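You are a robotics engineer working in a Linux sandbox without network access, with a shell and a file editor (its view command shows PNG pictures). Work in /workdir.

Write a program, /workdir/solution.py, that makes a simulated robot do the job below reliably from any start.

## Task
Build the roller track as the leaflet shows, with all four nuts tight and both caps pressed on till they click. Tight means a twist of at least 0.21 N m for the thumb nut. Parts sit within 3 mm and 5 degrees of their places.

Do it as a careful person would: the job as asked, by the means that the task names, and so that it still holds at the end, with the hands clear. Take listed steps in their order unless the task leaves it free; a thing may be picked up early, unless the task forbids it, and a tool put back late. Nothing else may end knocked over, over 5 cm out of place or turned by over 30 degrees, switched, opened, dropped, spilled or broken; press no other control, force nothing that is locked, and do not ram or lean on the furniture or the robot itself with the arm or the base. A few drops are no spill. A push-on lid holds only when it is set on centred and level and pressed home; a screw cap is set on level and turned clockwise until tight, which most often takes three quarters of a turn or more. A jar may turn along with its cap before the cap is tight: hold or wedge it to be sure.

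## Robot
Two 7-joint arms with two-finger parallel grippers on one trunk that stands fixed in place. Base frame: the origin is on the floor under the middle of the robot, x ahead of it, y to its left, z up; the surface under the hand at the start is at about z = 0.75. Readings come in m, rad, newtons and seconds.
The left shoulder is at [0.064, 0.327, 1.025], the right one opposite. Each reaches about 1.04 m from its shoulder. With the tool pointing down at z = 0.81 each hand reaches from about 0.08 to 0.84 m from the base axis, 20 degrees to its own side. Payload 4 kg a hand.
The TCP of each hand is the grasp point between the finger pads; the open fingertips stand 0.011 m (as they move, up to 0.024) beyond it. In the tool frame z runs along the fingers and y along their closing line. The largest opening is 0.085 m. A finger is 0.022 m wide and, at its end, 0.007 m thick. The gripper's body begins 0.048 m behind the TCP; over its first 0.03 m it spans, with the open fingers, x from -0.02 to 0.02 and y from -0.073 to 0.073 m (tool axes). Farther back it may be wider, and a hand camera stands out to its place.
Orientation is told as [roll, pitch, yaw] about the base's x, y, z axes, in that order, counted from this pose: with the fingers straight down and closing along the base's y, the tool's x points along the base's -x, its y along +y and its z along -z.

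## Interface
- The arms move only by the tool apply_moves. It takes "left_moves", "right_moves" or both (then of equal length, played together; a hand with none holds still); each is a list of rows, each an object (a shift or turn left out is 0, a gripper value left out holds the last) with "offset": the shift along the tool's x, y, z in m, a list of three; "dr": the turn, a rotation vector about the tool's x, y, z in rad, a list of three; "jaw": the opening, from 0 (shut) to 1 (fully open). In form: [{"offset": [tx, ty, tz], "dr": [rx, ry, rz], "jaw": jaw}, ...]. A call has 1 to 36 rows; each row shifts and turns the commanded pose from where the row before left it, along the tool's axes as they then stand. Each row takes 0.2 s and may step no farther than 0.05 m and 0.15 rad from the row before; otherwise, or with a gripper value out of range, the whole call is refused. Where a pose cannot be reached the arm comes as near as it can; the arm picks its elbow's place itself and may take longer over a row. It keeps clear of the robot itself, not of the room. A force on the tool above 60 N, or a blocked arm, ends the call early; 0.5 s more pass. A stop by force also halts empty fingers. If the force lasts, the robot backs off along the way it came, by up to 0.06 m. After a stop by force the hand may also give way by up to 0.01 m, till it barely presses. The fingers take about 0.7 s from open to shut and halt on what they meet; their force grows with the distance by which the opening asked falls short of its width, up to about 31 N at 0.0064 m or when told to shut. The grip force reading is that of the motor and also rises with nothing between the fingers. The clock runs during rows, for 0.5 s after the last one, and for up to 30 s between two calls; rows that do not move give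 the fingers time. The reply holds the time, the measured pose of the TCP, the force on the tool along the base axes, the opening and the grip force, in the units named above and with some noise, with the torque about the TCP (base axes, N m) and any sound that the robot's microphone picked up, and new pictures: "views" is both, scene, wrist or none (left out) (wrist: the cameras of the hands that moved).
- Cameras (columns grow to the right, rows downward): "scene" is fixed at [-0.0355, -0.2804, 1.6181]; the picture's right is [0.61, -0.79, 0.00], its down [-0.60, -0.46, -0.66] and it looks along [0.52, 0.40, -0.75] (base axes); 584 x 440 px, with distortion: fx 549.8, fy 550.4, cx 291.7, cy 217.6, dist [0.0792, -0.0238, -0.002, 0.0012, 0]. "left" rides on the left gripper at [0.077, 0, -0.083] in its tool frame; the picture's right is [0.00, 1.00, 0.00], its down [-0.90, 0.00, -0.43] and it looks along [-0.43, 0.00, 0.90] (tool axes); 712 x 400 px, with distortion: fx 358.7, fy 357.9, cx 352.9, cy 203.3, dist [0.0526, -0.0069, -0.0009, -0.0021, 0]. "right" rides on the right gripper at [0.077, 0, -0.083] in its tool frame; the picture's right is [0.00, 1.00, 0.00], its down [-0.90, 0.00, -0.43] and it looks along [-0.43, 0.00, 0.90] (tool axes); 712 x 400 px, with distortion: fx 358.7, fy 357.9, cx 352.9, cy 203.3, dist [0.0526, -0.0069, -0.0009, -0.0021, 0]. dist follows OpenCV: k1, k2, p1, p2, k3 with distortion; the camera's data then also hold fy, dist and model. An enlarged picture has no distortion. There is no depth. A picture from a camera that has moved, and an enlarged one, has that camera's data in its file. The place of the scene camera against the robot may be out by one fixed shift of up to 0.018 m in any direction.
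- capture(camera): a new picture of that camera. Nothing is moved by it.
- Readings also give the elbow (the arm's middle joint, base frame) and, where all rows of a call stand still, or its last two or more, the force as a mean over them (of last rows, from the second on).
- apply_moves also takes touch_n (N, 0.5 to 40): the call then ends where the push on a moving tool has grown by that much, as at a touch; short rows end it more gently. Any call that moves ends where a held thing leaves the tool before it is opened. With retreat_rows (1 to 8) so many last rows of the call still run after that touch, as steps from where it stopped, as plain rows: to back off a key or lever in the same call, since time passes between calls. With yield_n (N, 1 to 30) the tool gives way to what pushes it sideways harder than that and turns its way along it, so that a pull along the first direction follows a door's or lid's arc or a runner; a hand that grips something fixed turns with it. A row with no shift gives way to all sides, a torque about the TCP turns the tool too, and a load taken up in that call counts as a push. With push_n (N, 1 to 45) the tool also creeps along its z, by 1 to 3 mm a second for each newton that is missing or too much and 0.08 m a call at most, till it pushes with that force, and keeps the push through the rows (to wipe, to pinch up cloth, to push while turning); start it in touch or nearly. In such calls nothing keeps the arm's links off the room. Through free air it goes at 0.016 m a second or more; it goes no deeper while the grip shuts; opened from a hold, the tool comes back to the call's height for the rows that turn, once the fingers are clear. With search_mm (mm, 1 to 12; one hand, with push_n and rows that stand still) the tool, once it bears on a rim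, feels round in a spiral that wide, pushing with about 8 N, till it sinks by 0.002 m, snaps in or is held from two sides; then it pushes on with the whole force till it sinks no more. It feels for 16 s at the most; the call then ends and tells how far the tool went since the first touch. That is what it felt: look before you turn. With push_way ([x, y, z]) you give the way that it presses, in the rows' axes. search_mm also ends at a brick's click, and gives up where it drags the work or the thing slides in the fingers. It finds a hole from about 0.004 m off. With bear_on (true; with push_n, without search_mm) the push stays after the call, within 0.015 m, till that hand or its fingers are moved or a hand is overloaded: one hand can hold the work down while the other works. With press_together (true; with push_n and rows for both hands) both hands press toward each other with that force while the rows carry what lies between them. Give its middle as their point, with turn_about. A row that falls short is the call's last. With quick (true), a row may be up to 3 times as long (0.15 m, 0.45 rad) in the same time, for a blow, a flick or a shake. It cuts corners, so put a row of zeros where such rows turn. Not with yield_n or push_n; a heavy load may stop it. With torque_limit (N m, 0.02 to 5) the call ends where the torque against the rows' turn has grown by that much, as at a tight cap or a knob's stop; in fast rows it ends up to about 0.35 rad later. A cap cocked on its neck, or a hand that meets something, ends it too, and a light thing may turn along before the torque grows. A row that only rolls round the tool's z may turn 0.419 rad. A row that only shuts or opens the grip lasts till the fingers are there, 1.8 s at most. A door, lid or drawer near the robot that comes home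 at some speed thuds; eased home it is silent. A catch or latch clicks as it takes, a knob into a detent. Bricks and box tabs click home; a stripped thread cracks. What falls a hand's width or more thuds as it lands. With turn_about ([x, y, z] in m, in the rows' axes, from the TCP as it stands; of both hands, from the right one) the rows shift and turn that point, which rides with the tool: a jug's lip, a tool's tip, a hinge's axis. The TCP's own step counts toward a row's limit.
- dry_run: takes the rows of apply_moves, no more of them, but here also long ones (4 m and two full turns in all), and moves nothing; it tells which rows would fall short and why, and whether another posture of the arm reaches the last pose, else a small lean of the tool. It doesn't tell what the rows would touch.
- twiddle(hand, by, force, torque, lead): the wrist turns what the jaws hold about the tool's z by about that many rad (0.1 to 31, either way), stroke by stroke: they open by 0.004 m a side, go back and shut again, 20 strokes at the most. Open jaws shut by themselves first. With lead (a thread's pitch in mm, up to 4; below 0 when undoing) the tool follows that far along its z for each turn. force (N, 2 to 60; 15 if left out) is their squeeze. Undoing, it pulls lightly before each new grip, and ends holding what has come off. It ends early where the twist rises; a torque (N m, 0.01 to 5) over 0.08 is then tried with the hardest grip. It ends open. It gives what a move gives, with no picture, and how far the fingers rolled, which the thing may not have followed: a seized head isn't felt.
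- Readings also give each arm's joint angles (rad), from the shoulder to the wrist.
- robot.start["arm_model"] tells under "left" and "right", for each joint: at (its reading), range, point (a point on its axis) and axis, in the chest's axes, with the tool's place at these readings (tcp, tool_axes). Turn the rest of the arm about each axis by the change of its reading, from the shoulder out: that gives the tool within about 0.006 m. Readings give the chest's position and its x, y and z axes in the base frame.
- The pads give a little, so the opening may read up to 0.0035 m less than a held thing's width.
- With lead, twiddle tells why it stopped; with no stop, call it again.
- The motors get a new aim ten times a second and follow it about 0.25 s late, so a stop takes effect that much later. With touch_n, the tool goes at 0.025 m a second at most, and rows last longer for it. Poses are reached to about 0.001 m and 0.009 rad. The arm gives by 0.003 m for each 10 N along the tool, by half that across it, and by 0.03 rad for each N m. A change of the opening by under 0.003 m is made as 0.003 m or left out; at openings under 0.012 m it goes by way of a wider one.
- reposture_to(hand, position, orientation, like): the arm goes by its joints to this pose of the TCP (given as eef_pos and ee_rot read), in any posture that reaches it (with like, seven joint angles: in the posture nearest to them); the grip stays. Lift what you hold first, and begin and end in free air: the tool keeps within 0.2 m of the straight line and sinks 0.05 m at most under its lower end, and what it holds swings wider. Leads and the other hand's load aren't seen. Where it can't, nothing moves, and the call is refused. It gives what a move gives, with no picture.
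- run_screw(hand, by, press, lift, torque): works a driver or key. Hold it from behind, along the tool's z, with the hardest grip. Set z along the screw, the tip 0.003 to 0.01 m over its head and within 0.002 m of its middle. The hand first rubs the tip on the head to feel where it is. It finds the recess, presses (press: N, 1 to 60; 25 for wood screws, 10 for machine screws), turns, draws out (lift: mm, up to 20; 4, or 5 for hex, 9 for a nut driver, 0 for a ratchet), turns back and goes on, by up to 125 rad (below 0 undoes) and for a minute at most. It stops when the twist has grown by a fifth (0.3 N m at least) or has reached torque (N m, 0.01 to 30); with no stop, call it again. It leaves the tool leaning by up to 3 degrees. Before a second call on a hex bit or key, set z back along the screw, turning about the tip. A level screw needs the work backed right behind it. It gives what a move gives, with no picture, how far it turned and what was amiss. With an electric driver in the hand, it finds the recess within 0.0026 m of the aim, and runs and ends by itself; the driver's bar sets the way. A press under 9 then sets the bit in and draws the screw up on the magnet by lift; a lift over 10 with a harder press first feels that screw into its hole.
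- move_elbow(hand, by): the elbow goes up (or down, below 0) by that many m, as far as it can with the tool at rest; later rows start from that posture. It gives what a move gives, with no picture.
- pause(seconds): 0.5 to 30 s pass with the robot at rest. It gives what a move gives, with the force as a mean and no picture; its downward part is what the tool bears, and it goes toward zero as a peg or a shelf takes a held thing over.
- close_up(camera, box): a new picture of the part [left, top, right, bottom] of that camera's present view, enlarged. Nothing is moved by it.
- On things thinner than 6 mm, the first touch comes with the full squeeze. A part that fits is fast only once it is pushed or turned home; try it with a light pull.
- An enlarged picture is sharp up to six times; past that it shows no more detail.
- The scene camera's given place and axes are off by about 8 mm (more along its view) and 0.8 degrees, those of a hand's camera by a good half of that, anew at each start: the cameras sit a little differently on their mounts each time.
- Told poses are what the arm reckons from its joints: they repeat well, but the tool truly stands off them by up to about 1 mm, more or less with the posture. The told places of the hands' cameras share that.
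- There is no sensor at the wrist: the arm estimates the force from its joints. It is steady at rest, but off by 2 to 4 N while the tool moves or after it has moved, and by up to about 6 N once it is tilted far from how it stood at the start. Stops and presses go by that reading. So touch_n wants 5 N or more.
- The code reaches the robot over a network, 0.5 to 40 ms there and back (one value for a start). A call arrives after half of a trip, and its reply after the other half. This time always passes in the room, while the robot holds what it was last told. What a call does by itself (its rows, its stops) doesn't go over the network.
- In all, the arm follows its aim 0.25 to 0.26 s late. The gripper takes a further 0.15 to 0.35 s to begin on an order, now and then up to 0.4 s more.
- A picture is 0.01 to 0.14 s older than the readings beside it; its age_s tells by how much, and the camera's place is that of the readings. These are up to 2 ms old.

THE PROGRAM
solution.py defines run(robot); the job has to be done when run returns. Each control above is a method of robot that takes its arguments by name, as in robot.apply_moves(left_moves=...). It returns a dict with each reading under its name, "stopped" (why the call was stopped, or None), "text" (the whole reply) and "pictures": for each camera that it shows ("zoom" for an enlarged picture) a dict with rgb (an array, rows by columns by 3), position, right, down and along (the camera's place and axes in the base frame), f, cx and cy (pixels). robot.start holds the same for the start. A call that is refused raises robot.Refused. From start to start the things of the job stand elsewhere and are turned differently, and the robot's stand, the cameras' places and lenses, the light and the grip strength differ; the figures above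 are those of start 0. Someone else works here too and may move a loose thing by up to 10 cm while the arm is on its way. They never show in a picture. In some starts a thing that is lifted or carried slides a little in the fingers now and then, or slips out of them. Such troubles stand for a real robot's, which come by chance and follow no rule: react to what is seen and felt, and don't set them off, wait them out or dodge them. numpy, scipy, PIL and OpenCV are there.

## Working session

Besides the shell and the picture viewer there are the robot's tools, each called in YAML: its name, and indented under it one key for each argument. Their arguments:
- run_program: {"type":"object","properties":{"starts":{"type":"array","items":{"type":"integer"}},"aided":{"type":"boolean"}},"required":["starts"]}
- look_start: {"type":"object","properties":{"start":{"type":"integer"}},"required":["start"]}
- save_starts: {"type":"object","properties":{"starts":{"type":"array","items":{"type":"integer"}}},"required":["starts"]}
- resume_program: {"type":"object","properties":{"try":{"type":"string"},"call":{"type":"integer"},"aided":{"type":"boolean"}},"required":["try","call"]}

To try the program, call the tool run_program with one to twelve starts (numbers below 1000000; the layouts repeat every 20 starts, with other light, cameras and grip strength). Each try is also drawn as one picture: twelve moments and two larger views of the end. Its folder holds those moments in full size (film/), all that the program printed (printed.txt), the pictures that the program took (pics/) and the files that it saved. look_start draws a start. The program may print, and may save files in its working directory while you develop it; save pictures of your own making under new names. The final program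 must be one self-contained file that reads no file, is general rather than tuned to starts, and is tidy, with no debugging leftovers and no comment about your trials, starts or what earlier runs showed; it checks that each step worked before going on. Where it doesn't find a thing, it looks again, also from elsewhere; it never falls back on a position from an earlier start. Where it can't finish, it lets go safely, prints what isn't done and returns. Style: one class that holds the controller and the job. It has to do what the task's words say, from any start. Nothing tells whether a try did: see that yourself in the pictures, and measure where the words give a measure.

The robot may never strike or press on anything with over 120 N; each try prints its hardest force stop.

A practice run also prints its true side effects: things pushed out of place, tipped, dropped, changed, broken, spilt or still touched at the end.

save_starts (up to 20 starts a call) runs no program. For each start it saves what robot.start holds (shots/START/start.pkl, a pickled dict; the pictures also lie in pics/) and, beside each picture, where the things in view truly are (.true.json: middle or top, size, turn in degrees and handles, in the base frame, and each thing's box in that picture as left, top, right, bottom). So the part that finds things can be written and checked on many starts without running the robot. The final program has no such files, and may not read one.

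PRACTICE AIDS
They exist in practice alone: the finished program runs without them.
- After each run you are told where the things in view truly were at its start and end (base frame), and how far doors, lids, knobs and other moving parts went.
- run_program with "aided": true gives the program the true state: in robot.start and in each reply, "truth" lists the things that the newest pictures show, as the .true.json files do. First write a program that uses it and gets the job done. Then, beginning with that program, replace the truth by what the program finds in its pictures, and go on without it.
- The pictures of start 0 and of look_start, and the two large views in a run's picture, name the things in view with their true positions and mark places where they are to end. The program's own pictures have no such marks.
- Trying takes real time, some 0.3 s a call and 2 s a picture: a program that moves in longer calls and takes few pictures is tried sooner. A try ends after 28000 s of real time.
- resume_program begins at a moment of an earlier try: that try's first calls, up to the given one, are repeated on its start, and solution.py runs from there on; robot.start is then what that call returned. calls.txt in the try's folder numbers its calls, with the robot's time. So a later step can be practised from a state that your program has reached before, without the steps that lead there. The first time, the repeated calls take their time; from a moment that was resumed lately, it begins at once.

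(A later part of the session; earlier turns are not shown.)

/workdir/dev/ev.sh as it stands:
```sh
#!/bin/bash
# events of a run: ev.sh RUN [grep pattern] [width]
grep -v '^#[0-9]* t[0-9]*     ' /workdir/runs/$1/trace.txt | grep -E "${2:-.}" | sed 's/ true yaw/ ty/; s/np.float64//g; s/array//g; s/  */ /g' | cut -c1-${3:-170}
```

run_program:
  starts: [80,81,83,87,88,90,91,92,93,94,96,98]
  aided: true

```text
start 80: the program ran to its end; ended at 866 s after 470 calls; force stops 0; side effects: none; picture: runs/016_start80/film.png
truly, at the start (base frame, m): track frame middle [0.51, 0.125, 0.797], turned -90.0 degrees; steel roller middle [0.32, 0.425, 0.774], turned 0.0 degrees; steel roller middle [0.374, 0.425, 0.774], turned 0.0 degrees; steel roller middle [0.428, 0.425, 0.774], turned 0.0 degrees; steel roller middle [0.482, 0.425, 0.774], turned 0.0 degrees; steel roller middle [0.536, 0.425, 0.774], turned 0.0 degrees; steel roller middle [0.59, 0.425, 0.774], turned 0.0 degrees; guide rail middle [0.37, 0.13, 0.765], turned -90.0 degrees; guide rail middle [0.318, 0.13, 0.765], turned -90.0 degrees; end stop middle [0.378, -0.102, 0.773], turned -101.0 degrees; thumb nut middle [0.363, -0.17, 0.766], turned 109.0 degrees; thumb nut middle [0.626, -0.27, 0.762], turned -45.0 degrees; peg cap middle [0.657, -0.069, 0.758], turned 140.0 degrees; thumb nut middle [0.579, -0.155, 0.766], turned 29.0 degrees; thumb nut middle [0.506, -0.291, 0.758], turned 33.0 degrees; peg cap middle [0.551, -0.252, 0.766], turned 159.0 degrees
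truly, at the end (base frame, m): track frame middle [0.51, 0.125, 0.797], turned -90.0 degrees; steel roller middle [0.51, 0.265, 0.792], turned -90.0 degrees; steel roller middle [0.509, 0.214, 0.792], turned -90.0 degrees; steel roller middle [0.509, 0.165, 0.792], turned -90.0 degrees; steel roller middle [0.51, 0.065, 0.792], turned -90.0 degrees; steel roller middle [0.51, 0.015, 0.792], turned -90.0 degrees; steel roller middle [0.508, 0.114, 0.792], turned -90.0 degrees; guide rail middle [0.381, 0.157, 0.767], turned -90.0 degrees; guide rail middle [0.334, 0.128, 0.767], turned -90.0 degrees; end stop middle [0.378, -0.102, 0.773], turned -101.0 degrees; thumb nut middle [0.363, -0.17, 0.766], turned 109.0 degrees; thumb nut middle [0.626, -0.27, 0.762], turned -45.0 degrees; peg cap middle [0.657, -0.069, 0.758], turned 140.0 degrees; thumb nut middle [0.579, -0.155, 0.766], turned 29.0 degrees; thumb nut middle [0.506, -0.291, 0.758], turned 33.0 degrees; peg cap middle [0.551, -0.252, 0.766], turned 159.0 degrees
560 there is no way to grip the guide rail as it lies
661 there is no way to grip the guide rail as it lies
737 there is no way to grip the guide rail as it lies
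779 there is no way to grip the guide rail as it lies
840 there is no way to grip the guide rail as it lies
Not done: 2 of 2 guide rails.
Not done: 4 of 4 thumb nuts.
Not done: 1 of 1 end stops.
Not done: 2 of 2 caps.
sim 866.1 real 1377 calls 470

start 81: the program ran to its end; ended at 1155 s after 633 calls; force stops 0; side effects: none; picture: runs/016_start81/film.png
truly, at the start (base frame, m): track frame middle [0.56, 0.075, 0.797], turned -90.0 degrees; steel roller middle [0.37, 0.375, 0.774], turned 0.0 degrees; steel roller middle [0.424, 0.375, 0.774], turned 0.0 degrees; steel roller middle [0.478, 0.375, 0.774], turned 0.0 degrees; steel roller middle [0.532, 0.375, 0.774], turned 0.0 degrees; steel roller middle [0.586, 0.375, 0.774], turned 0.0 degrees; steel roller middle [0.64, 0.375, 0.774], turned 0.0 degrees; guide rail middle [0.42, 0.08, 0.765], turned -90.0 degrees; guide rail middle [0.368, 0.08, 0.765], turned -90.0 degrees; end stop middle [0.709, -0.176, 0.77], turned -93.0 degrees; thumb nut middle [0.457, -0.142, 0.766], turned 144.0 degrees; thumb nut middle [0.652, -0.26, 0.766], turned 10.0 degrees; peg cap middle [0.538, -0.161, 0.766], turned 3.0 degrees; thumb nut middle [0.399, -0.242, 0.766], turned 150.0 degrees; thumb nut middle [0.463, -0.342, 0.758], turned 98.0 degrees; peg cap middle [0.381, -0.296, 0.766], turned -102.0 degrees
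truly, at the end (base frame, m): track frame middle [0.56, 0.075, 0.797], turned -90.0 degrees; steel roller middle [0.56, 0.215, 0.792], turned -90.0 degrees; steel roller middle [0.56, 0.165, 0.792], turned -90.0 degrees; steel roller middle [0.559, 0.115, 0.792], turned -90.0 degrees; steel roller middle [0.56, 0.015, 0.792], turned -90.0 degrees; steel roller middle [0.562, -0.035, 0.792], turned -90.0 degrees; steel roller middle [0.561, 0.065, 0.792], turned -90.0 degrees; guide rail middle [0.398, 0.077, 0.767], turned -88.0 degrees; guide rail middle [0.475, 0.091, 0.805], turned -90.0 degrees; end stop middle [0.709, -0.176, 0.77], turned -93.0 degrees; thumb nut middle [0.457, -0.142, 0.766], turned 144.0 degrees; thumb nut middle [0.652, -0.26, 0.766], turned 10.0 degrees; peg cap middle [0.538, -0.161, 0.766], turned 3.0 degrees; thumb nut middle [0.399, -0.242, 0.766], turned 150.0 degrees; thumb nut middle [0.463, -0.342, 0.758], turned 98.0 degrees; peg cap middle [0.381, -0.296, 0.766], turned -102.0 degrees
340 the left hand did not get where it was going (stopped in row 1 (le
638 there is no way to grip the guide rail as it lies
727 there is no way to grip the guide rail as it lies
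764 there is no way to grip the guide rail as it lies
817 there is no way to grip the guide rail as it lies
875 there is no way to grip the guide rail as it lies
926 there is no way to grip the guide rail as it lies
986 there is no way to grip the guide rail as it lies
1052 there is no way to grip the guide rail as it lies
1117 there is no way to grip the guide rail as it lies
Not done: 1 of 2 guide rails.
Not done: 4 of 4 thumb nuts.
Not done: 1 of 1 end stops.
Not done: 2 of 2 caps.
sim 1154.7 real 1871 calls 633

start 83: the program ran to its end; ended at 1322 s after 701 calls; force stops 0; side effects: none; picture: runs/016_start83/film.png
truly, at the start (base frame, m): track frame middle [0.66, 0.075, 0.797], turned -90.0 degrees; steel roller middle [0.47, 0.375, 0.774], turned 0.0 degrees; steel roller middle [0.524, 0.375, 0.774], turned 0.0 degrees; steel roller middle [0.578, 0.375, 0.774], turned 0.0 degrees; steel roller middle [0.632, 0.375, 0.774], turned 0.0 degrees; steel roller middle [0.686, 0.375, 0.774], turned 0.0 degrees; steel roller middle [0.74, 0.375, 0.774], turned 0.0 degrees; guide rail middle [0.52, 0.08, 0.765], turned -90.0 degrees; guide rail middle [0.468, 0.08, 0.765], turned -90.0 degrees; end stop middle [0.762, -0.13, 0.773], turned 90.0 degrees; thumb nut middle [0.512, -0.131, 0.766], turned -175.0 degrees; thumb nut middle [0.699, -0.341, 0.758], turned 95.0 degrees; peg cap middle [0.481, -0.236, 0.766], turned 161.0 degrees; thumb nut middle [0.607, -0.159, 0.766], turned 169.0 degrees; thumb nut middle [0.465, -0.111, 0.766], turned -138.0 degrees; peg cap middle [0.79, -0.328, 0.758], turned -158.0 degrees
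truly, at the end (base frame, m): track frame middle [0.579, 0.074, 0.797], turned -90.0 degrees; steel roller middle [0.582, 0.214, 0.792], turned -90.0 degrees; steel roller middle [0.582, 0.163, 0.792], turned -90.0 degrees; steel roller middle [0.581, 0.114, 0.792], turned -90.0 degrees; steel roller middle [0.581, 0.014, 0.792], turned -90.0 degrees; steel roller middle [0.58, -0.036, 0.792], turned -90.0 degrees; steel roller middle [0.581, 0.064, 0.792], turned -90.0 degrees; guide rail middle [0.494, 0.089, 0.805], turned -90.0 degrees; guide rail middle [0.584, 0.427, 0.765], turned -4.0 degrees; end stop middle [0.761, -0.13, 0.773], turned 90.0 degrees; thumb nut middle [0.511, -0.131, 0.766], turned -175.0 degrees; thumb nut middle [0.699, -0.341, 0.758], turned 95.0 degrees; peg cap middle [0.48, -0.236, 0.766], turned 161.0 degrees; thumb nut middle [0.606, -0.159, 0.766], turned 169.0 degrees; thumb nut middle [0.562, -0.24, 0.766], turned 104.0 degrees; peg cap middle [0.79, -0.328, 0.758], turned -158.0 degrees
311 no loose roller is in sight
681 the fingers did not close on the guide rail as they should
835 the fingers met something above the guide rail
911 the fingers met something above the guide rail
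1074 the fingers met something above the guide rail
1150 the fingers met something above the guide rail
1227 the fingers met something above the guide rail
1310 the fingers met something above the guide rail
Not done: 1 of 2 guide rails.
Not done: 4 of 4 thumb nuts.
Not done: 1 of 1 end stops.
Not done: 2 of 2 caps.
sim 1322.2 real 2184 calls 701

start 87: the program ran to its end; ended at 1423 s after 795 calls; force stops 0; side effects: none; picture: runs/016_start87/film.png
truly, at the start (base frame, m): track frame middle [0.51, 0.025, 0.797], turned -90.0 degrees; steel roller middle [0.32, 0.325, 0.774], turned 0.0 degrees; steel roller middle [0.374, 0.325, 0.774], turned 0.0 degrees; steel roller middle [0.428, 0.325, 0.774], turned 0.0 degrees; steel roller middle [0.482, 0.325, 0.774], turned 0.0 degrees; steel roller middle [0.536, 0.325, 0.774], turned 0.0 degrees; steel roller middle [0.59, 0.325, 0.774], turned 0.0 degrees; guide rail middle [0.37, 0.03, 0.765], turned -90.0 degrees; guide rail middle [0.318, 0.03, 0.765], turned -90.0 degrees; end stop middle [0.481, -0.167, 0.773], turned 88.0 degrees; thumb nut middle [0.429, -0.28, 0.766], turned -117.0 degrees; thumb nut middle [0.282, -0.158, 0.761], turned 122.0 degrees; peg cap middle [0.657, -0.207, 0.758], turned -79.0 degrees; thumb nut middle [0.656, -0.139, 0.758], turned 10.0 degrees; thumb nut middle [0.314, -0.359, 0.766], turned -75.0 degrees; peg cap middle [0.441, -0.366, 0.766], turned 123.0 degrees
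truly, at the end (base frame, m): track frame middle [0.51, 0.025, 0.797], turned -90.0 degrees; steel roller middle [0.51, 0.165, 0.792], turned -90.0 degrees; steel roller middle [0.511, 0.115, 0.792], turned 90.0 degrees; steel roller middle [0.51, 0.015, 0.792], turned -90.0 degrees; steel roller middle [0.509, -0.035, 0.792], turned -90.0 degrees; steel roller middle [0.51, -0.085, 0.792], turned -90.0 degrees; steel roller middle [0.51, 0.065, 0.792], turned -90.0 degrees; guide rail middle [0.596, 0.039, 0.805], turned -90.0 degrees; guide rail middle [0.426, 0.04, 0.805], turned -90.0 degrees; end stop middle [0.481, -0.167, 0.773], turned 88.0 degrees; thumb nut middle [0.425, 0.14, 0.826], turned -173.0 degrees; thumb nut middle [0.543, -0.107, 0.771], turned 3.0 degrees; peg cap middle [0.657, -0.207, 0.758], turned -79.0 degrees; thumb nut middle [0.425, -0.06, 0.826], turned -93.0 degrees; thumb nut middle [0.595, -0.06, 0.826], turned 86.0 degrees; peg cap middle [0.441, -0.366, 0.766], turned 123.0 degrees
572 the left hand did not get where it was going (stopped in row 4 (le
896 no loose thumb nut is in sight
931 no loose thumb nut is in sight
1219 no loose thumb nut is in sight
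1277 no loose thumb nut is in sight
1329 no loose thumb nut is in sight
1390 no loose thumb nut is in sight
Not done: 4 of 4 thumb nuts.
Not done: 1 of 1 end stops.
Not done: 2 of 2 caps.
sim 1423.2 real 2194 calls 795

start 88: the program ran to its end; ended at 1134 s after 641 calls; force stops 0; side effects: none; picture: runs/016_start88/film.png
truly, at the start (base frame, m): track frame middle [0.51, 0.025, 0.797], turned -90.0 degrees; steel roller middle [0.32, 0.325, 0.774], turned 0.0 degrees; steel roller middle [0.374, 0.325, 0.774], turned 0.0 degrees; steel roller middle [0.428, 0.325, 0.774], turned 0.0 degrees; steel roller middle [0.482, 0.325, 0.774], turned 0.0 degrees; steel roller middle [0.536, 0.325, 0.774], turned 0.0 degrees; steel roller middle [0.59, 0.325, 0.774], turned 0.0 degrees; guide rail middle [0.37, 0.03, 0.765], turned -90.0 degrees; guide rail middle [0.318, 0.03, 0.765], turned -90.0 degrees; end stop middle [0.38, -0.2, 0.773], turned 60.0 degrees; thumb nut middle [0.549, -0.276, 0.766], turned -57.0 degrees; thumb nut middle [0.495, -0.363, 0.766], turned -166.0 degrees; peg cap middle [0.436, -0.286, 0.766], turned -19.0 degrees; thumb nut middle [0.635, -0.23, 0.758], turned -106.0 degrees; thumb nut middle [0.325, -0.324, 0.766], turned 51.0 degrees; peg cap middle [0.631, -0.318, 0.758], turned 167.0 degrees
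truly, at the end (base frame, m): track frame middle [0.51, 0.025, 0.797], turned -90.0 degrees; steel roller middle [0.51, 0.165, 0.792], turned -91.0 degrees; steel roller middle [0.51, 0.115, 0.792], turned -90.0 degrees; steel roller middle [0.509, 0.065, 0.792], turned 90.0 degrees; steel roller middle [0.511, -0.036, 0.792], turned -90.0 degrees; steel roller middle [0.51, -0.085, 0.792], turned -90.0 degrees; steel roller middle [0.51, 0.015, 0.792], turned -90.0 degrees; guide rail middle [0.344, 0.032, 0.767], turned -91.0 degrees; guide rail middle [0.425, 0.04, 0.805], turned -90.0 degrees; end stop middle [0.38, -0.2, 0.773], turned 60.0 degrees; thumb nut middle [0.549, -0.276, 0.766], turned -57.0 degrees; thumb nut middle [0.495, -0.363, 0.766], turned -166.0 degrees; peg cap middle [0.436, -0.286, 0.766], turned -19.0 degrees; thumb nut middle [0.635, -0.23, 0.758], turned -106.0 degrees; thumb nut middle [0.325, -0.324, 0.766], turned 51.0 degrees; peg cap middle [0.631, -0.318, 0.758], turned 167.0 degrees
287 the roller does not go into its seat
644 there is no way to grip the guide rail as it lies
719 there is no way to grip the guide rail as it lies
763 there is no way to grip the guide rail as it lies
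818 there is no way to grip the guide rail as it lies
874 there is no way to grip the guide rail as it lies
928 there is no way to grip the guide rail as it lies
979 there is no way to grip the guide rail as it lies
1040 there is no way to grip the guide rail as it lies
1102 there is no way to grip the guide rail as it lies
Not done: 1 of 2 guide rails.
Not done: 4 of 4 thumb nuts.
Not done: 1 of 1 end stops.
Not done: 2 of 2 caps.
sim 1133.9 real 1778 calls 641

start 90: the program ran to its end; ended at 1539 s after 830 calls; force stops 0; side effects: none; picture: runs/016_start90/film.png
truly, at the start (base frame, m): track frame middle [0.56, 0.125, 0.797], turned -90.0 degrees; steel roller middle [0.37, 0.425, 0.774], turned 0.0 degrees; steel roller middle [0.424, 0.425, 0.774], turned 0.0 degrees; steel roller middle [0.478, 0.425, 0.774], turned 0.0 degrees; steel roller middle [0.532, 0.425, 0.774], turned 0.0 degrees; steel roller middle [0.586, 0.425, 0.774], turned 0.0 degrees; steel roller middle [0.64, 0.425, 0.774], turned 0.0 degrees; guide rail middle [0.42, 0.13, 0.765], turned -90.0 degrees; guide rail middle [0.368, 0.13, 0.765], turned -90.0 degrees; end stop middle [0.535, -0.098, 0.773], turned -90.0 degrees; thumb nut middle [0.411, -0.125, 0.766], turned 9.0 degrees; thumb nut middle [0.478, -0.228, 0.766], turned 28.0 degrees; peg cap middle [0.517, -0.16, 0.766], turned 104.0 degrees; thumb nut middle [0.556, -0.141, 0.766], turned -73.0 degrees; thumb nut middle [0.469, -0.289, 0.758], turned 45.0 degrees; peg cap middle [0.655, -0.208, 0.766], turned -101.0 degrees
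truly, at the end (base frame, m): track frame middle [0.56, 0.125, 0.797], turned -90.0 degrees; steel roller middle [0.56, 0.265, 0.792], turned -91.0 degrees; steel roller middle [0.56, 0.215, 0.792], turned -90.0 degrees; steel roller middle [0.561, 0.164, 0.792], turned -90.0 degrees; steel roller middle [0.558, 0.065, 0.792], turned -90.0 degrees; steel roller middle [0.56, 0.015, 0.792], turned -90.0 degrees; steel roller middle [0.559, 0.114, 0.792], turned -90.0 degrees; guide rail middle [0.474, 0.14, 0.805], turned -90.0 degrees; guide rail middle [0.644, 0.14, 0.805], turned -90.0 degrees; end stop middle [0.536, -0.098, 0.773], turned -91.0 degrees; thumb nut middle [0.475, 0.24, 0.826], turned 53.0 degrees; thumb nut middle [0.645, 0.04, 0.826], turned 31.0 degrees; peg cap middle [0.517, -0.16, 0.766], turned 104.0 degrees; thumb nut middle [0.475, 0.04, 0.826], turned 5.0 degrees; thumb nut middle [0.725, 0.28, 0.763], turned -97.0 degrees; peg cap middle [0.655, -0.208, 0.766], turned -101.0 degrees
1007 the thumb nut is not in its seat
1044 there is no way to grip the thumb nut as it lies
1135 the thumb nut is not where it was
1172 there is no way to grip the thumb nut as it lies
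1233 there is no way to grip the thumb nut as it lies
1324 there is no way to grip the thumb nut as it lies
1367 there is no way to grip the thumb nut as it lies
1427 there is no way to grip the thumb nut as it lies
Not done: 4 of 4 thumb nuts.
Not done: 1 of 1 end stops.
Not done: 2 of 2 caps.
sim 1538.8 real 2404 calls 830

start 91: the program ran to its end; ended at 1437 s after 773 calls; force stops 0; side effects: none; picture: runs/016_start91/film.png
truly, at the start (base frame, m): track frame middle [0.51, -0.075, 0.797], turned -90.0 degrees; steel roller middle [0.32, 0.225, 0.774], turned 0.0 degrees; steel roller middle [0.374, 0.225, 0.774], turned 0.0 degrees; steel roller middle [0.428, 0.225, 0.774], turned 0.0 degrees; steel roller middle [0.482, 0.225, 0.774], turned 0.0 degrees; steel roller middle [0.536, 0.225, 0.774], turned 0.0 degrees; steel roller middle [0.59, 0.225, 0.774], turned 0.0 degrees; guide rail middle [0.37, -0.07, 0.765], turned -90.0 degrees; guide rail middle [0.318, -0.07, 0.765], turned -90.0 degrees; end stop middle [0.471, -0.313, 0.773], turned -99.0 degrees; thumb nut middle [0.321, -0.304, 0.766], turned 45.0 degrees; thumb nut middle [0.441, -0.469, 0.766], turned 101.0 degrees; peg cap middle [0.509, -0.373, 0.766], turned -142.0 degrees; thumb nut middle [0.379, -0.25, 0.766], turned -46.0 degrees; thumb nut middle [0.63, -0.486, 0.758], turned -145.0 degrees; peg cap middle [0.358, -0.417, 0.766], turned 149.0 degrees
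truly, at the end (base frame, m): track frame middle [0.51, -0.075, 0.797], turned -90.0 degrees; steel roller middle [0.508, 0.065, 0.792], turned -90.0 degrees; steel roller middle [0.51, 0.015, 0.792], turned -90.0 degrees; steel roller middle [0.509, -0.085, 0.792], turned 90.0 degrees; steel roller middle [0.509, -0.136, 0.792], turned 90.0 degrees; steel roller middle [0.509, -0.185, 0.792], turned -90.0 degrees; steel roller middle [0.509, -0.035, 0.792], turned 90.0 degrees; guide rail middle [0.356, -0.055, 0.767], turned -88.0 degrees; guide rail middle [0.425, -0.06, 0.805], turned -90.0 degrees; end stop middle [0.471, -0.313, 0.773], turned -99.0 degrees; thumb nut middle [0.441, -0.469, 0.766], turned 101.0 degrees; peg cap middle [0.509, -0.373, 0.766], turned -142.0 degrees; thumb nut middle [0.379, -0.25, 0.766], turned -46.0 degrees; thumb nut middle [0.63, -0.486, 0.758], turned -145.0 degrees; peg cap middle [0.358, -0.417, 0.766], turned 149.0 degrees; new tape roll middle [0.605, 0.515, 0.774], turned -90.0 degrees
895 the fingers met something above the guide rail
994 there is no way to grip the guide rail as it lies
1027 there is no way to grip the guide rail as it lies
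1089 there is no way to grip the guide rail as it lies
1152 there is no way to grip the guide rail as it lies
1220 there is no way to grip the guide rail as it lies
1285 there is no way to grip the guide rail as it lies
1348 there is no way to grip the guide rail as it lies
1401 there is no way to grip the guide rail as it lies
Not done: 1 of 2 guide rails.
Not done: 4 of 4 thumb nuts.
Not done: 1 of 1 end stops.
Not done: 2 of 2 caps.
sim 1437.0 real 2145 calls 773

start 92: the program ran to its end; ended at 1462 s after 788 calls; force stops 0; side effects: none; picture: runs/016_start92/film.png
truly, at the start (base frame, m): track frame middle [0.61, -0.025, 0.797], turned -90.0 degrees; steel roller middle [0.42, 0.275, 0.774], turned 0.0 degrees; steel roller middle [0.474, 0.275, 0.774], turned 0.0 degrees; steel roller middle [0.528, 0.275, 0.774], turned 0.0 degrees; steel roller middle [0.582, 0.275, 0.774], turned 0.0 degrees; steel roller middle [0.636, 0.275, 0.774], turned 0.0 degrees; steel roller middle [0.69, 0.275, 0.774], turned 0.0 degrees; guide rail middle [0.47, -0.02, 0.765], turned -90.0 degrees; guide rail middle [0.418, -0.02, 0.765], turned -90.0 degrees; end stop middle [0.695, -0.34, 0.773], turned 164.0 degrees; thumb nut middle [0.482, -0.258, 0.766], turned -150.0 degrees; thumb nut middle [0.505, -0.353, 0.766], turned -88.0 degrees; peg cap middle [0.582, -0.217, 0.766], turned 28.0 degrees; thumb nut middle [0.712, -0.226, 0.766], turned -71.0 degrees; thumb nut middle [0.452, -0.429, 0.759], turned 44.0 degrees; peg cap middle [0.458, -0.381, 0.766], turned -176.0 degrees
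truly, at the end (base frame, m): track frame middle [0.61, -0.025, 0.797], turned -90.0 degrees; steel roller middle [0.61, 0.115, 0.792], turned 90.0 degrees; steel roller middle [0.608, 0.065, 0.792], turned -90.0 degrees; steel roller middle [0.609, 0.015, 0.792], turned -90.0 degrees; steel roller middle [0.61, -0.135, 0.792], turned -90.0 degrees; steel roller middle [0.609, -0.085, 0.792], turned -90.0 degrees; steel roller middle [0.609, -0.035, 0.792], turned -90.0 degrees; guide rail middle [0.524, -0.01, 0.805], turned -90.0 degrees; guide rail middle [0.695, -0.01, 0.805], turned -90.0 degrees; end stop middle [0.844, -0.368, 0.76], turned -6.0 degrees; thumb nut middle [0.525, 0.09, 0.826], turned 145.0 degrees; thumb nut middle [0.695, -0.11, 0.826], turned -27.0 degrees; peg cap middle [0.582, -0.217, 0.766], turned 28.0 degrees; thumb nut middle [0.525, -0.11, 0.826], turned -162.0 degrees; thumb nut middle [0.695, 0.09, 0.826], turned -161.0 degrees; peg cap middle [0.453, -0.383, 0.766], turned -176.0 degrees
1015 there is no way to grip the end stop as it lies
1076 there is no way to grip the end stop as it lies
1143 there is no way to grip the end stop as it lies
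1200 there is no way to grip the end stop as it lies
1258 there is no way to grip the end stop as it lies
1319 there is no way to grip the end stop as it lies
1378 there is no way to grip the end stop as it lies
1429 there is no way to grip the end stop as it lies
Not done: 1 of 1 end stops.
Not done: 2 of 2 caps.
sim 1461.6 real 2296 calls 788

start 93: the program ran to its end; ended at 880 s after 506 calls; force stops 0; side effects: none; picture: runs/016_start93/film.png
truly, at the start (base frame, m): track frame middle [0.56, 0.025, 0.797], turned -90.0 degrees; steel roller middle [0.37, 0.325, 0.774], turned 0.0 degrees; steel roller middle [0.424, 0.325, 0.774], turned 0.0 degrees; steel roller middle [0.478, 0.325, 0.774], turned 0.0 degrees; steel roller middle [0.532, 0.325, 0.774], turned 0.0 degrees; steel roller middle [0.586, 0.325, 0.774], turned 0.0 degrees; steel roller middle [0.64, 0.325, 0.774], turned 0.0 degrees; guide rail middle [0.42, 0.03, 0.765], turned -90.0 degrees; guide rail middle [0.368, 0.03, 0.765], turned -90.0 degrees; end stop middle [0.691, -0.25, 0.765], turned 176.0 degrees; thumb nut middle [0.455, -0.218, 0.766], turned 174.0 degrees; thumb nut middle [0.353, -0.276, 0.766], turned -136.0 degrees; peg cap middle [0.415, -0.205, 0.766], turned 78.0 degrees; thumb nut middle [0.539, -0.233, 0.766], turned 148.0 degrees; thumb nut middle [0.434, -0.391, 0.758], turned -125.0 degrees; peg cap middle [0.356, -0.359, 0.766], turned 39.0 degrees
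truly, at the end (base frame, m): track frame middle [0.56, 0.025, 0.797], turned -90.0 degrees; steel roller middle [0.561, 0.165, 0.792], turned 90.0 degrees; steel roller middle [0.559, 0.115, 0.792], turned -90.0 degrees; steel roller middle [0.56, 0.065, 0.792], turned 90.0 degrees; steel roller middle [0.559, -0.035, 0.792], turned -90.0 degrees; steel roller middle [0.559, -0.085, 0.792], turned -90.0 degrees; steel roller middle [0.56, 0.015, 0.792], turned -90.0 degrees; guide rail middle [0.404, 0.028, 0.767], turned -90.0 degrees; guide rail middle [0.475, 0.04, 0.805], turned -90.0 degrees; end stop middle [0.691, -0.25, 0.765], turned 176.0 degrees; thumb nut middle [0.455, -0.218, 0.766], turned 174.0 degrees; thumb nut middle [0.353, -0.276, 0.766], turned -136.0 degrees; peg cap middle [0.415, -0.205, 0.766], turned 78.0 degrees; thumb nut middle [0.539, -0.233, 0.766], turned 148.0 degrees; thumb nut middle [0.434, -0.391, 0.758], turned -125.0 degrees; peg cap middle [0.356, -0.359, 0.766], turned 39.0 degrees
428 there is no way to grip the guide rail as it lies
467 there is no way to grip the guide rail as it lies
525 there is no way to grip the guide rail as it lies
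582 there is no way to grip the guide rail as it lies
634 there is no way to grip the guide rail as it lies
689 there is no way to grip the guide rail as it lies
745 there is no way to grip the guide rail as it lies
796 there is no way to grip the guide rail as it lies
851 there is no way to grip the guide rail as it lies
Not done: 1 of 2 guide rails.
Not done: 4 of 4 thumb nuts.
Not done: 1 of 1 end stops.
Not done: 2 of 2 caps.
sim 880.5 real 1382 calls 506

start 94: the program ran to its end; ended at 1677 s after 920 calls; force stops 0; side effects: none; picture: runs/016_start94/film.png
truly, at the start (base frame, m): track frame middle [0.56, 0.125, 0.797], turned -90.0 degrees; steel roller middle [0.37, 0.425, 0.774], turned 0.0 degrees; steel roller middle [0.424, 0.425, 0.774], turned 0.0 degrees; steel roller middle [0.478, 0.425, 0.774], turned 0.0 degrees; steel roller middle [0.532, 0.425, 0.774], turned 0.0 degrees; steel roller middle [0.586, 0.425, 0.774], turned 0.0 degrees; steel roller middle [0.64, 0.425, 0.774], turned 0.0 degrees; guide rail middle [0.42, 0.13, 0.765], turned -90.0 degrees; guide rail middle [0.368, 0.13, 0.765], turned -90.0 degrees; end stop middle [0.622, -0.146, 0.773], turned -52.0 degrees; thumb nut middle [0.526, -0.135, 0.766], turned -139.0 degrees; thumb nut middle [0.525, -0.279, 0.759], turned 174.0 degrees; peg cap middle [0.521, -0.07, 0.766], turned 106.0 degrees; thumb nut middle [0.699, -0.047, 0.758], turned 40.0 degrees; thumb nut middle [0.414, -0.212, 0.766], turned 28.0 degrees; peg cap middle [0.42, -0.252, 0.766], turned -179.0 degrees
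truly, at the end (base frame, m): track frame middle [0.56, 0.125, 0.797], turned -90.0 degrees; steel roller middle [0.56, 0.265, 0.792], turned -91.0 degrees; steel roller middle [0.56, 0.215, 0.792], turned -90.0 degrees; steel roller middle [0.559, 0.165, 0.792], turned -90.0 degrees; steel roller middle [0.559, 0.065, 0.792], turned -90.0 degrees; steel roller middle [0.559, 0.015, 0.792], turned -90.0 degrees; steel roller middle [0.559, 0.114, 0.792], turned -90.0 degrees; guide rail middle [0.476, 0.14, 0.805], turned -90.0 degrees; guide rail middle [0.645, 0.139, 0.805], turned -90.0 degrees; end stop middle [0.561, -0.028, 0.813], turned 90.0 degrees; thumb nut middle [0.475, 0.24, 0.826], turned -122.0 degrees; thumb nut middle [0.645, 0.24, 0.826], turned -23.0 degrees; peg cap middle [0.515, -0.028, 0.836], turned 138.0 degrees; thumb nut middle [0.645, 0.04, 0.826], turned -44.0 degrees; peg cap middle [0.605, -0.028, 0.836], turned -93.0 degrees; marker pen middle [0.655, 0.625, 0.759], turned 7.0 degrees
truly, parts that move: used tissue carton first long base flap turns from 90 (shut) to 0 (open) degrees: -9.8 at the start, -9.8 to -9.8 on the way, -9.8 at the end; flat sock carton first long base flap turns from 90 (shut) to 0 (open) degrees: 0 at the start, 0 to 0 on the way, 0 at the end; flat cup carton first short base flap turns from 90 (shut) to 0 (open) degrees: 0.1 at the start, 0.1 to 0.1 on the way, 0.1 at the end
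1041 the thumb nut is not where it was
sim 1676.5 real 2590 calls 920

start 96: the program ran to its end; ended at 1334 s after 709 calls; force stops 0; side effects: none; picture: runs/016_start96/film.png
truly, at the start (base frame, m): track frame middle [0.614, -0.008, 0.797], turned -90.0 degrees; steel roller middle [0.425, 0.293, 0.774], turned 0.0 degrees; steel roller middle [0.479, 0.293, 0.774], turned 0.0 degrees; steel roller middle [0.533, 0.292, 0.774], turned 0.0 degrees; steel roller middle [0.587, 0.292, 0.774], turned 0.0 degrees; steel roller middle [0.641, 0.292, 0.774], turned 0.0 degrees; steel roller middle [0.695, 0.292, 0.774], turned 0.0 degrees; guide rail middle [0.474, -0.002, 0.765], turned -90.0 degrees; guide rail middle [0.422, -0.002, 0.765], turned -90.0 degrees; end stop middle [0.589, -0.231, 0.773], turned -90.0 degrees; thumb nut middle [0.66, -0.288, 0.766], turned 180.0 degrees; thumb nut middle [0.556, -0.381, 0.766], turned -73.0 degrees; peg cap middle [0.581, -0.293, 0.766], turned 88.0 degrees; thumb nut middle [0.461, -0.252, 0.766], turned 172.0 degrees; thumb nut middle [0.406, -0.336, 0.766], turned 95.0 degrees; peg cap middle [0.428, -0.438, 0.758], turned 172.0 degrees
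truly, at the end (base frame, m): track frame middle [0.614, -0.008, 0.797], turned -90.0 degrees; steel roller middle [0.613, 0.133, 0.792], turned -90.0 degrees; steel roller middle [0.614, 0.083, 0.792], turned -90.0 degrees; steel roller middle [0.613, 0.033, 0.792], turned -90.0 degrees; steel roller middle [0.614, -0.068, 0.792], turned -90.0 degrees; steel roller middle [0.616, -0.117, 0.792], turned -90.0 degrees; steel roller middle [0.614, -0.017, 0.792], turned -90.0 degrees; guide rail middle [0.53, 0.008, 0.805], turned -90.0 degrees; guide rail middle [0.43, 0.023, 0.767], turned -83.0 degrees; end stop middle [0.589, -0.231, 0.773], turned -90.0 degrees; thumb nut middle [0.66, -0.288, 0.766], turned 180.0 degrees; thumb nut middle [0.556, -0.381, 0.766], turned -73.0 degrees; peg cap middle [0.581, -0.293, 0.766], turned 88.0 degrees; thumb nut middle [0.461, -0.252, 0.766], turned 172.0 degrees; thumb nut middle [0.406, -0.336, 0.766], turned 95.0 degrees; peg cap middle [0.428, -0.438, 0.758], turned 172.0 degrees
truly, parts that move: flat cup carton first short base flap turns from 90 (shut) to 0 (open) degrees: 0.1 at the start, 0.1 to 0.1 on the way, 0.1 at the end; flat sock carton first short base flap turns from 90 (shut) to 0 (open) degrees: 0 at the start, 0 to 0 on the way, 0 at the end; used tissue carton first short base flap turns from 90 (shut) to 0 (open) degrees: -8.8 at the start, -8.8 to -8.8 on the way, -8.8 at the end; flat tea carton first short base flap turns from 90 (shut) to 0 (open) degrees: 0.1 at the start, 0.1 to 0.1 on the way, 0.1 at the end; flat biscuit carton first short base flap turns from 90 (shut) to 0 (open) degrees: 0.1 at the start, 0.1 to 0.1 on the way, 0.1 at the end
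542 there is no way to grip the guide rail as it lies
647 there is no way to grip the guide rail as it lies
726 there is no way to grip the guide rail as it lies
825 there is no way to grip the guide rail as it lies
864 there is no way to grip the guide rail as it lies
925 there is no way to grip the guide rail as it lies
988 there is no way to grip the guide rail as it lies
1049 there is no way to grip the guide rail as it lies
1117 there is no way to grip the guide rail as it lies
1176 there is no way to grip the guide rail as it lies
1236 there is no way to grip the guide rail as it lies
1300 there is no way to grip the guide rail as it lies
Not done: 1 of 2 guide rails.
Not done: 4 of 4 thumb nuts.
Not done: 1 of 1 end stops.
Not done: 2 of 2 caps.
sim 1334.1 real 2214 calls 709

start 98: the program ran to its end; ended at 1255 s after 701 calls; force stops 0; side effects: none; picture: runs/016_start98/film.png
truly, at the start (base frame, m): track frame middle [0.61, 0.075, 0.797], turned -90.0 degrees; steel roller middle [0.42, 0.375, 0.774], turned 0.0 degrees; steel roller middle [0.474, 0.375, 0.774], turned 0.0 degrees; steel roller middle [0.528, 0.375, 0.774], turned 0.0 degrees; steel roller middle [0.582, 0.375, 0.774], turned 0.0 degrees; steel roller middle [0.636, 0.375, 0.774], turned 0.0 degrees; steel roller middle [0.69, 0.375, 0.774], turned 0.0 degrees; guide rail middle [0.47, 0.08, 0.765], turned -90.0 degrees; guide rail middle [0.418, 0.08, 0.765], turned -90.0 degrees; end stop middle [0.692, -0.152, 0.773], turned -85.0 degrees; thumb nut middle [0.673, -0.205, 0.766], turned -5.0 degrees; thumb nut middle [0.43, -0.292, 0.766], turned 160.0 degrees; peg cap middle [0.745, -0.069, 0.758], turned 144.0 degrees; thumb nut middle [0.729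, -0.217, 0.759], turned 26.0 degrees; thumb nut middle [0.729, -0.286, 0.759], turned -10.0 degrees; peg cap middle [0.412, -0.338, 0.758], turned -97.0 degrees
truly, at the end (base frame, m): track frame middle [0.576, 0.078, 0.797], turned -88.0 degrees; steel roller middle [0.574, 0.217, 0.792], turned -88.0 degrees; steel roller middle [0.575, 0.167, 0.792], turned -88.0 degrees; steel roller middle [0.574, 0.118, 0.792], turned -89.0 degrees; steel roller middle [0.579, 0.018, 0.792], turned -89.0 degrees; steel roller middle [0.58, -0.032, 0.792], turned -88.0 degrees; steel roller middle [0.578, 0.068, 0.792], turned -88.0 degrees; guide rail middle [0.49, 0.091, 0.805], turned -88.0 degrees; guide rail middle [0.661, 0.094, 0.805], turned -88.0 degrees; end stop middle [0.579, -0.076, 0.813], turned -88.0 degrees; thumb nut middle [0.657, 0.195, 0.826], turned 178.0 degrees; thumb nut middle [0.663, -0.005, 0.826], turned -58.0 degrees; thumb nut middle [0.493, -0.01, 0.826], turned 63.0 degrees; thumb nut middle [0.488, 0.19, 0.826], turned 33.0 degrees; peg cap middle [0.625, -0.074, 0.836], turned -67.0 degrees
truly, parts that move: used tissue carton first long base flap turns from 90 (shut) to 0 (open) degrees: -9.8 at the start, -9.8 to -9.8 on the way, -9.8 at the end; flat sock carton first long base flap turns from 90 (shut) to 0 (open) degrees: 0 at the start, 0 to 0 on the way, 0 at the end; flat cup carton second long base flap turns from 90 (shut) to 0 (open) degrees: 0 at the start, 0 to 0 on the way, 0 at the end; flat cup carton first short base flap turns from 90 (shut) to 0 (open) degrees: 0.1 at the start, 0.1 to 0.1 on the way, 0.1 at the end
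514 the roller is not where it was
sim 1255.1 real 1980 calls 701
```

```bash
cd /workdir; for r in runs/016_*; do echo "== $r"; dev/ev.sh ${r#runs/} 'INJECTED|loose \[\(' 200 | awk '{k=$0; sub(/^#[0-9]* t[0-9]* /,"",k); if (k ~ /^loose/ && n>=1) next; if (k ~ /^loose/) n++; else n=0; print}' | sed 's/TROUBLE INJECTED drop of//' | tr '\n' ';' | sed 's/ t[0-9]* / /g'; echo; done; grep -c "held thing left" runs/016*/trace.txt
```

```text
== runs/016_start80
#55 loose [(' nut', [0.625, -0.27, 0.761], [-0.65, 0.0, 0.76])];#173  guide rail row 4;#203 loose [('rail', [0.395, 0.14, 0.768], [-0.0, 1.0, -0.03]), (' nut', [0.625, -0.27, 0.76], [-0.65, 0.0, 0.76])];#214  guide rail row 0;#243 loose [('rail', [0.396, 0.139, 0.768], [-0.0, 1.0, -0.0]), (' nut', [0.625, -0.27, 0.76], [-0.65, 0.0, 0.76])];#254  guide rail row 0;#283 loose [('rail', [0.396, 0.14, 0.768], [-0.0, 1.0, -0.0]), (' nut', [0.625, -0.271, 0.759], [-0.65, 0.0, 0.76])];#294  guide rail row 4;#323 loose [('rail', [0.338, 0.14, 0.768], [-0.0, 1.0, -0.0]), ('rail', [0.396, 0.14, 0.768], [-0.0, 1.0, -0.03]), (' nut', [0.625, -0.27, 0.761], [-0.65, 0.0, 0.76])];
== runs/016_start81
#173  guide rail row 0;#253  guide rail row 1;#293  guide rail row 3;#323 loose [('rail', [0.439, 0.087, 0.768], [-0.0, 1.0, 0.0])];
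== runs/016_start83
#173  guide rail row 4;#203 loose [('rail', [0.578, 0.09, 0.82], [0.1, 0.02, 0.99])];#242  guide rail row 1;#273 loose [('rail', [0.576, 0.092, 0.803], [0.0, 0.0, 1.0])];#434  guide rail row 0;#548  guide rail row 1;
== runs/016_start87
#175  guide rail row 3;#204 loose [(' nut', [0.282, -0.158, 0.759], [-0.65, 0.0, 0.76])];#214  guide rail row 1;#254  guide rail row 3;#294  guide rail row 1;#324 loose [(' nut', [0.282, -0.158, 0.759], [-0.65, 0.0, 0.76])];#453  thumb nut row 0;#580 loose [(' nut', [0.28, -0.158, 0.756], [-0.65, 0.0, 0.76])];#590  thumb nut row 4;#630  thumb nut row 1;#670  thumb nut row 4;
== runs/016_start88
#119  roller row 3;#273  guide rail row 2;#312  guide rail row 3;#342 loose [('rail', [0.386, 0.039, 0.767], [0.0, 1.0, 0.0])];
== runs/016_start90
#173  guide rail row 4;#203 loose [('rail', [0.507, 0.142, 0.811], [0.0, 0.0, 1.0])];#213  guide rail row 2;#243 loose [('rail', [0.475, 0.14, 0.805], [0.01, 0.03, 1.0])];#253  guide rail row 0;#284 loose [('rail', [0.474, 0.139, 0.803], [0.0, 0.0, 1.0])];#368  thumb nut row 0;#427  thumb nut row 3;#457 loose [(' nut', [0.452, -0.311, 0.755], [-0.0, 0.0, -1.0])];#503  thumb nut row 4;#533 loose [(' nut', [0.43, -0.124, 0.766], [-0.0, 0.0, -1.0])];#825  thumb nut row 3;
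== runs/016_start91
#81  roller row 2;#139  roller row 1;#197  roller row 3;#257  roller row 0;#333  guide rail row 2;#362 loose [('rail', [0.398, -0.066, 0.767], [-0.0, 1.0, 0.0])];#372  guide rail row 2;#402 loose [('rail', [0.401, -0.063, 0.774], [0.0, 1.0, -0.0])];#412  guide rail row 1;#442 loose [('rail', [0.398, -0.064, 0.768], [0.0, 1.0, -0.0])];#452  guide rail row 1;#482 loose [('rail', [0.398, -0.065, 0.767], [-0.0, 1.0, -0.0])];
== runs/016_start92
#55 loose [(' nut', [0.451, -0.428, 0.759], [-0.17, 0.0, 0.99])];#155  roller row 1;#185 loose [(' nut', [0.451, -0.429, 0.758], [-0.19, 0.0, 0.98])];#231  guide rail row 4;#261 loose [('rail', [0.552, -0.016, 0.812], [0.0, -0.0, 1.0]), (' nut', [0.451, -0.429, 0.759], [-0.16, 0.0, 0.99])];#309  thumb nut row 0;#338 loose [(' nut', [0.451, -0.428, 0.759], [-0.18, 0.0, 0.98])];#387  thumb nut row 3;#416 loose [(' nut', [0.47, -0.373, 0.768], [-0.65, 0.0, 0.76])];#427  thumb nut row 4;#456 loose [(' nut', [0.587, -0.321, 0.771], [-1.0, 0.0, 0.04])];#482  thumb nut row 4;#544  end stop row 2;#573 loose [('stop', [0.844, -0.368, 0.759], [-0.0, 1.0, -0.0])];
== runs/016_start93
#119  roller row 0;#213  guide rail row 1;#243 loose [('rail', [0.405, 0.029, 0.768], [-0.0, 1.0, 0.0])];
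== runs/016_start94
#55 loose [(' nut', [0.525, -0.28, 0.758], [-0.19, 0.0, 0.98])];#173  guide rail row 3;#203 loose [(' nut', [0.525, -0.28, 0.758], [-0.19, 0.0, 0.98])];#232  guide rail row 3;#272  guide rail row 0;#302 loose [(' nut', [0.525, -0.28, 0.759], [-0.21, 0.0, 0.98])];#312  guide rail row 2;#342 loose [(' nut', [0.525, -0.28, 0.757], [-0.18, 0.0, 0.98])];#438  thumb nut row 1;#468 loose [(' nut', [0.489, -0.414, 0.756], [-0.0, 0.0, -1.0])];#512  thumb nut row 3;#542 loose [(' nut', [0.516, -0.11, 0.765], [-0.0, 0.0, -1.0])];#655  end stop row 4;#694  end stop row 2;#734  end stop row 0;#764 loose [('cap', [0.522, -0.07, 0.765], [-0.15, 0.0, 0.99])];#774  end stop row 1;#851  cap row 3;
== runs/016_start96
#173  guide rail row 4;#213  guide rail row 0;#253  guide rail row 1;#293  guide rail row 4;#323 loose [('rail', [0.447, 0.006, 0.769], [0.0, 1.0, -0.0])];
== runs/016_start98
#55 loose [(' nut', [0.73, -0.217, 0.759], [-0.18, 0.0, 0.98]), (' nut', [0.731, -0.286, 0.759], [-0.17, 0.0, 0.98])];#173  guide rail row 4;#203 loose [('rail', [0.526, 0.089, 0.804], [0.0, 0.0, 1.0]), (' nut', [0.731, -0.286, 0.759], [-0.17, 0.0, 0.98]), (' nut', [0.73, -0.216, 0.761], [-0.17, 0.0, 0.99])];#213  guide rail row 0;#244 loose [('rail', [0.554, 0.089, 0.811], [0.0, -0.0, 1.0]), (' nut', [0.731, -0.286, 0.759], [-0.17, 0.0, 0.98]), (' nut', [0.731, -0.217, 0.759], [-0.17, 0.0, 0.99])];#254  guide rail row 1;#284 loose [('rail', [0.556, 0.09, 0.811], [0.0, 0.0, 1.0]), (' nut', [0.731, -0.286, 0.758], [-0.17, 0.0, 0.99]), (' nut', [0.731, -0.217, 0.758], [-0.18, 0.0, 0.98])];#328  guide rail row 2;#358 loose [('rail', [0.526, 0.09, 0.803], [0.0, 0.0, 1.0]), (' nut', [0.731, -0.217, 0.758], [-0.18, 0.0, 0.98]), (' nut', [0.731, -0.286, 0.759], [-0.18, 0.0, 0.98])];#442  thumb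 nut row 4;#471 loose [(' nut', [0.492, -0.202, 0.765], [-0.0, 0.0, -1.0]), (' nut', [0.73, -0.286, 0.759], [-0.17, 0.0, 0.99])];#595  end stop row 1;
runs/016_start80/trace.txt:0
runs/016_start81/trace.txt:2
runs/016_start83/trace.txt:0
runs/016_start87/trace.txt:2
runs/016_start88/trace.txt:0
runs/016_start90/trace.txt:0
runs/016_start91/trace.txt:0
runs/016_start92/trace.txt:0
runs/016_start93/trace.txt:0
runs/016_start94/trace.txt:0
runs/016_start96/trace.txt:0
runs/016_start98/trace.txt:0
```

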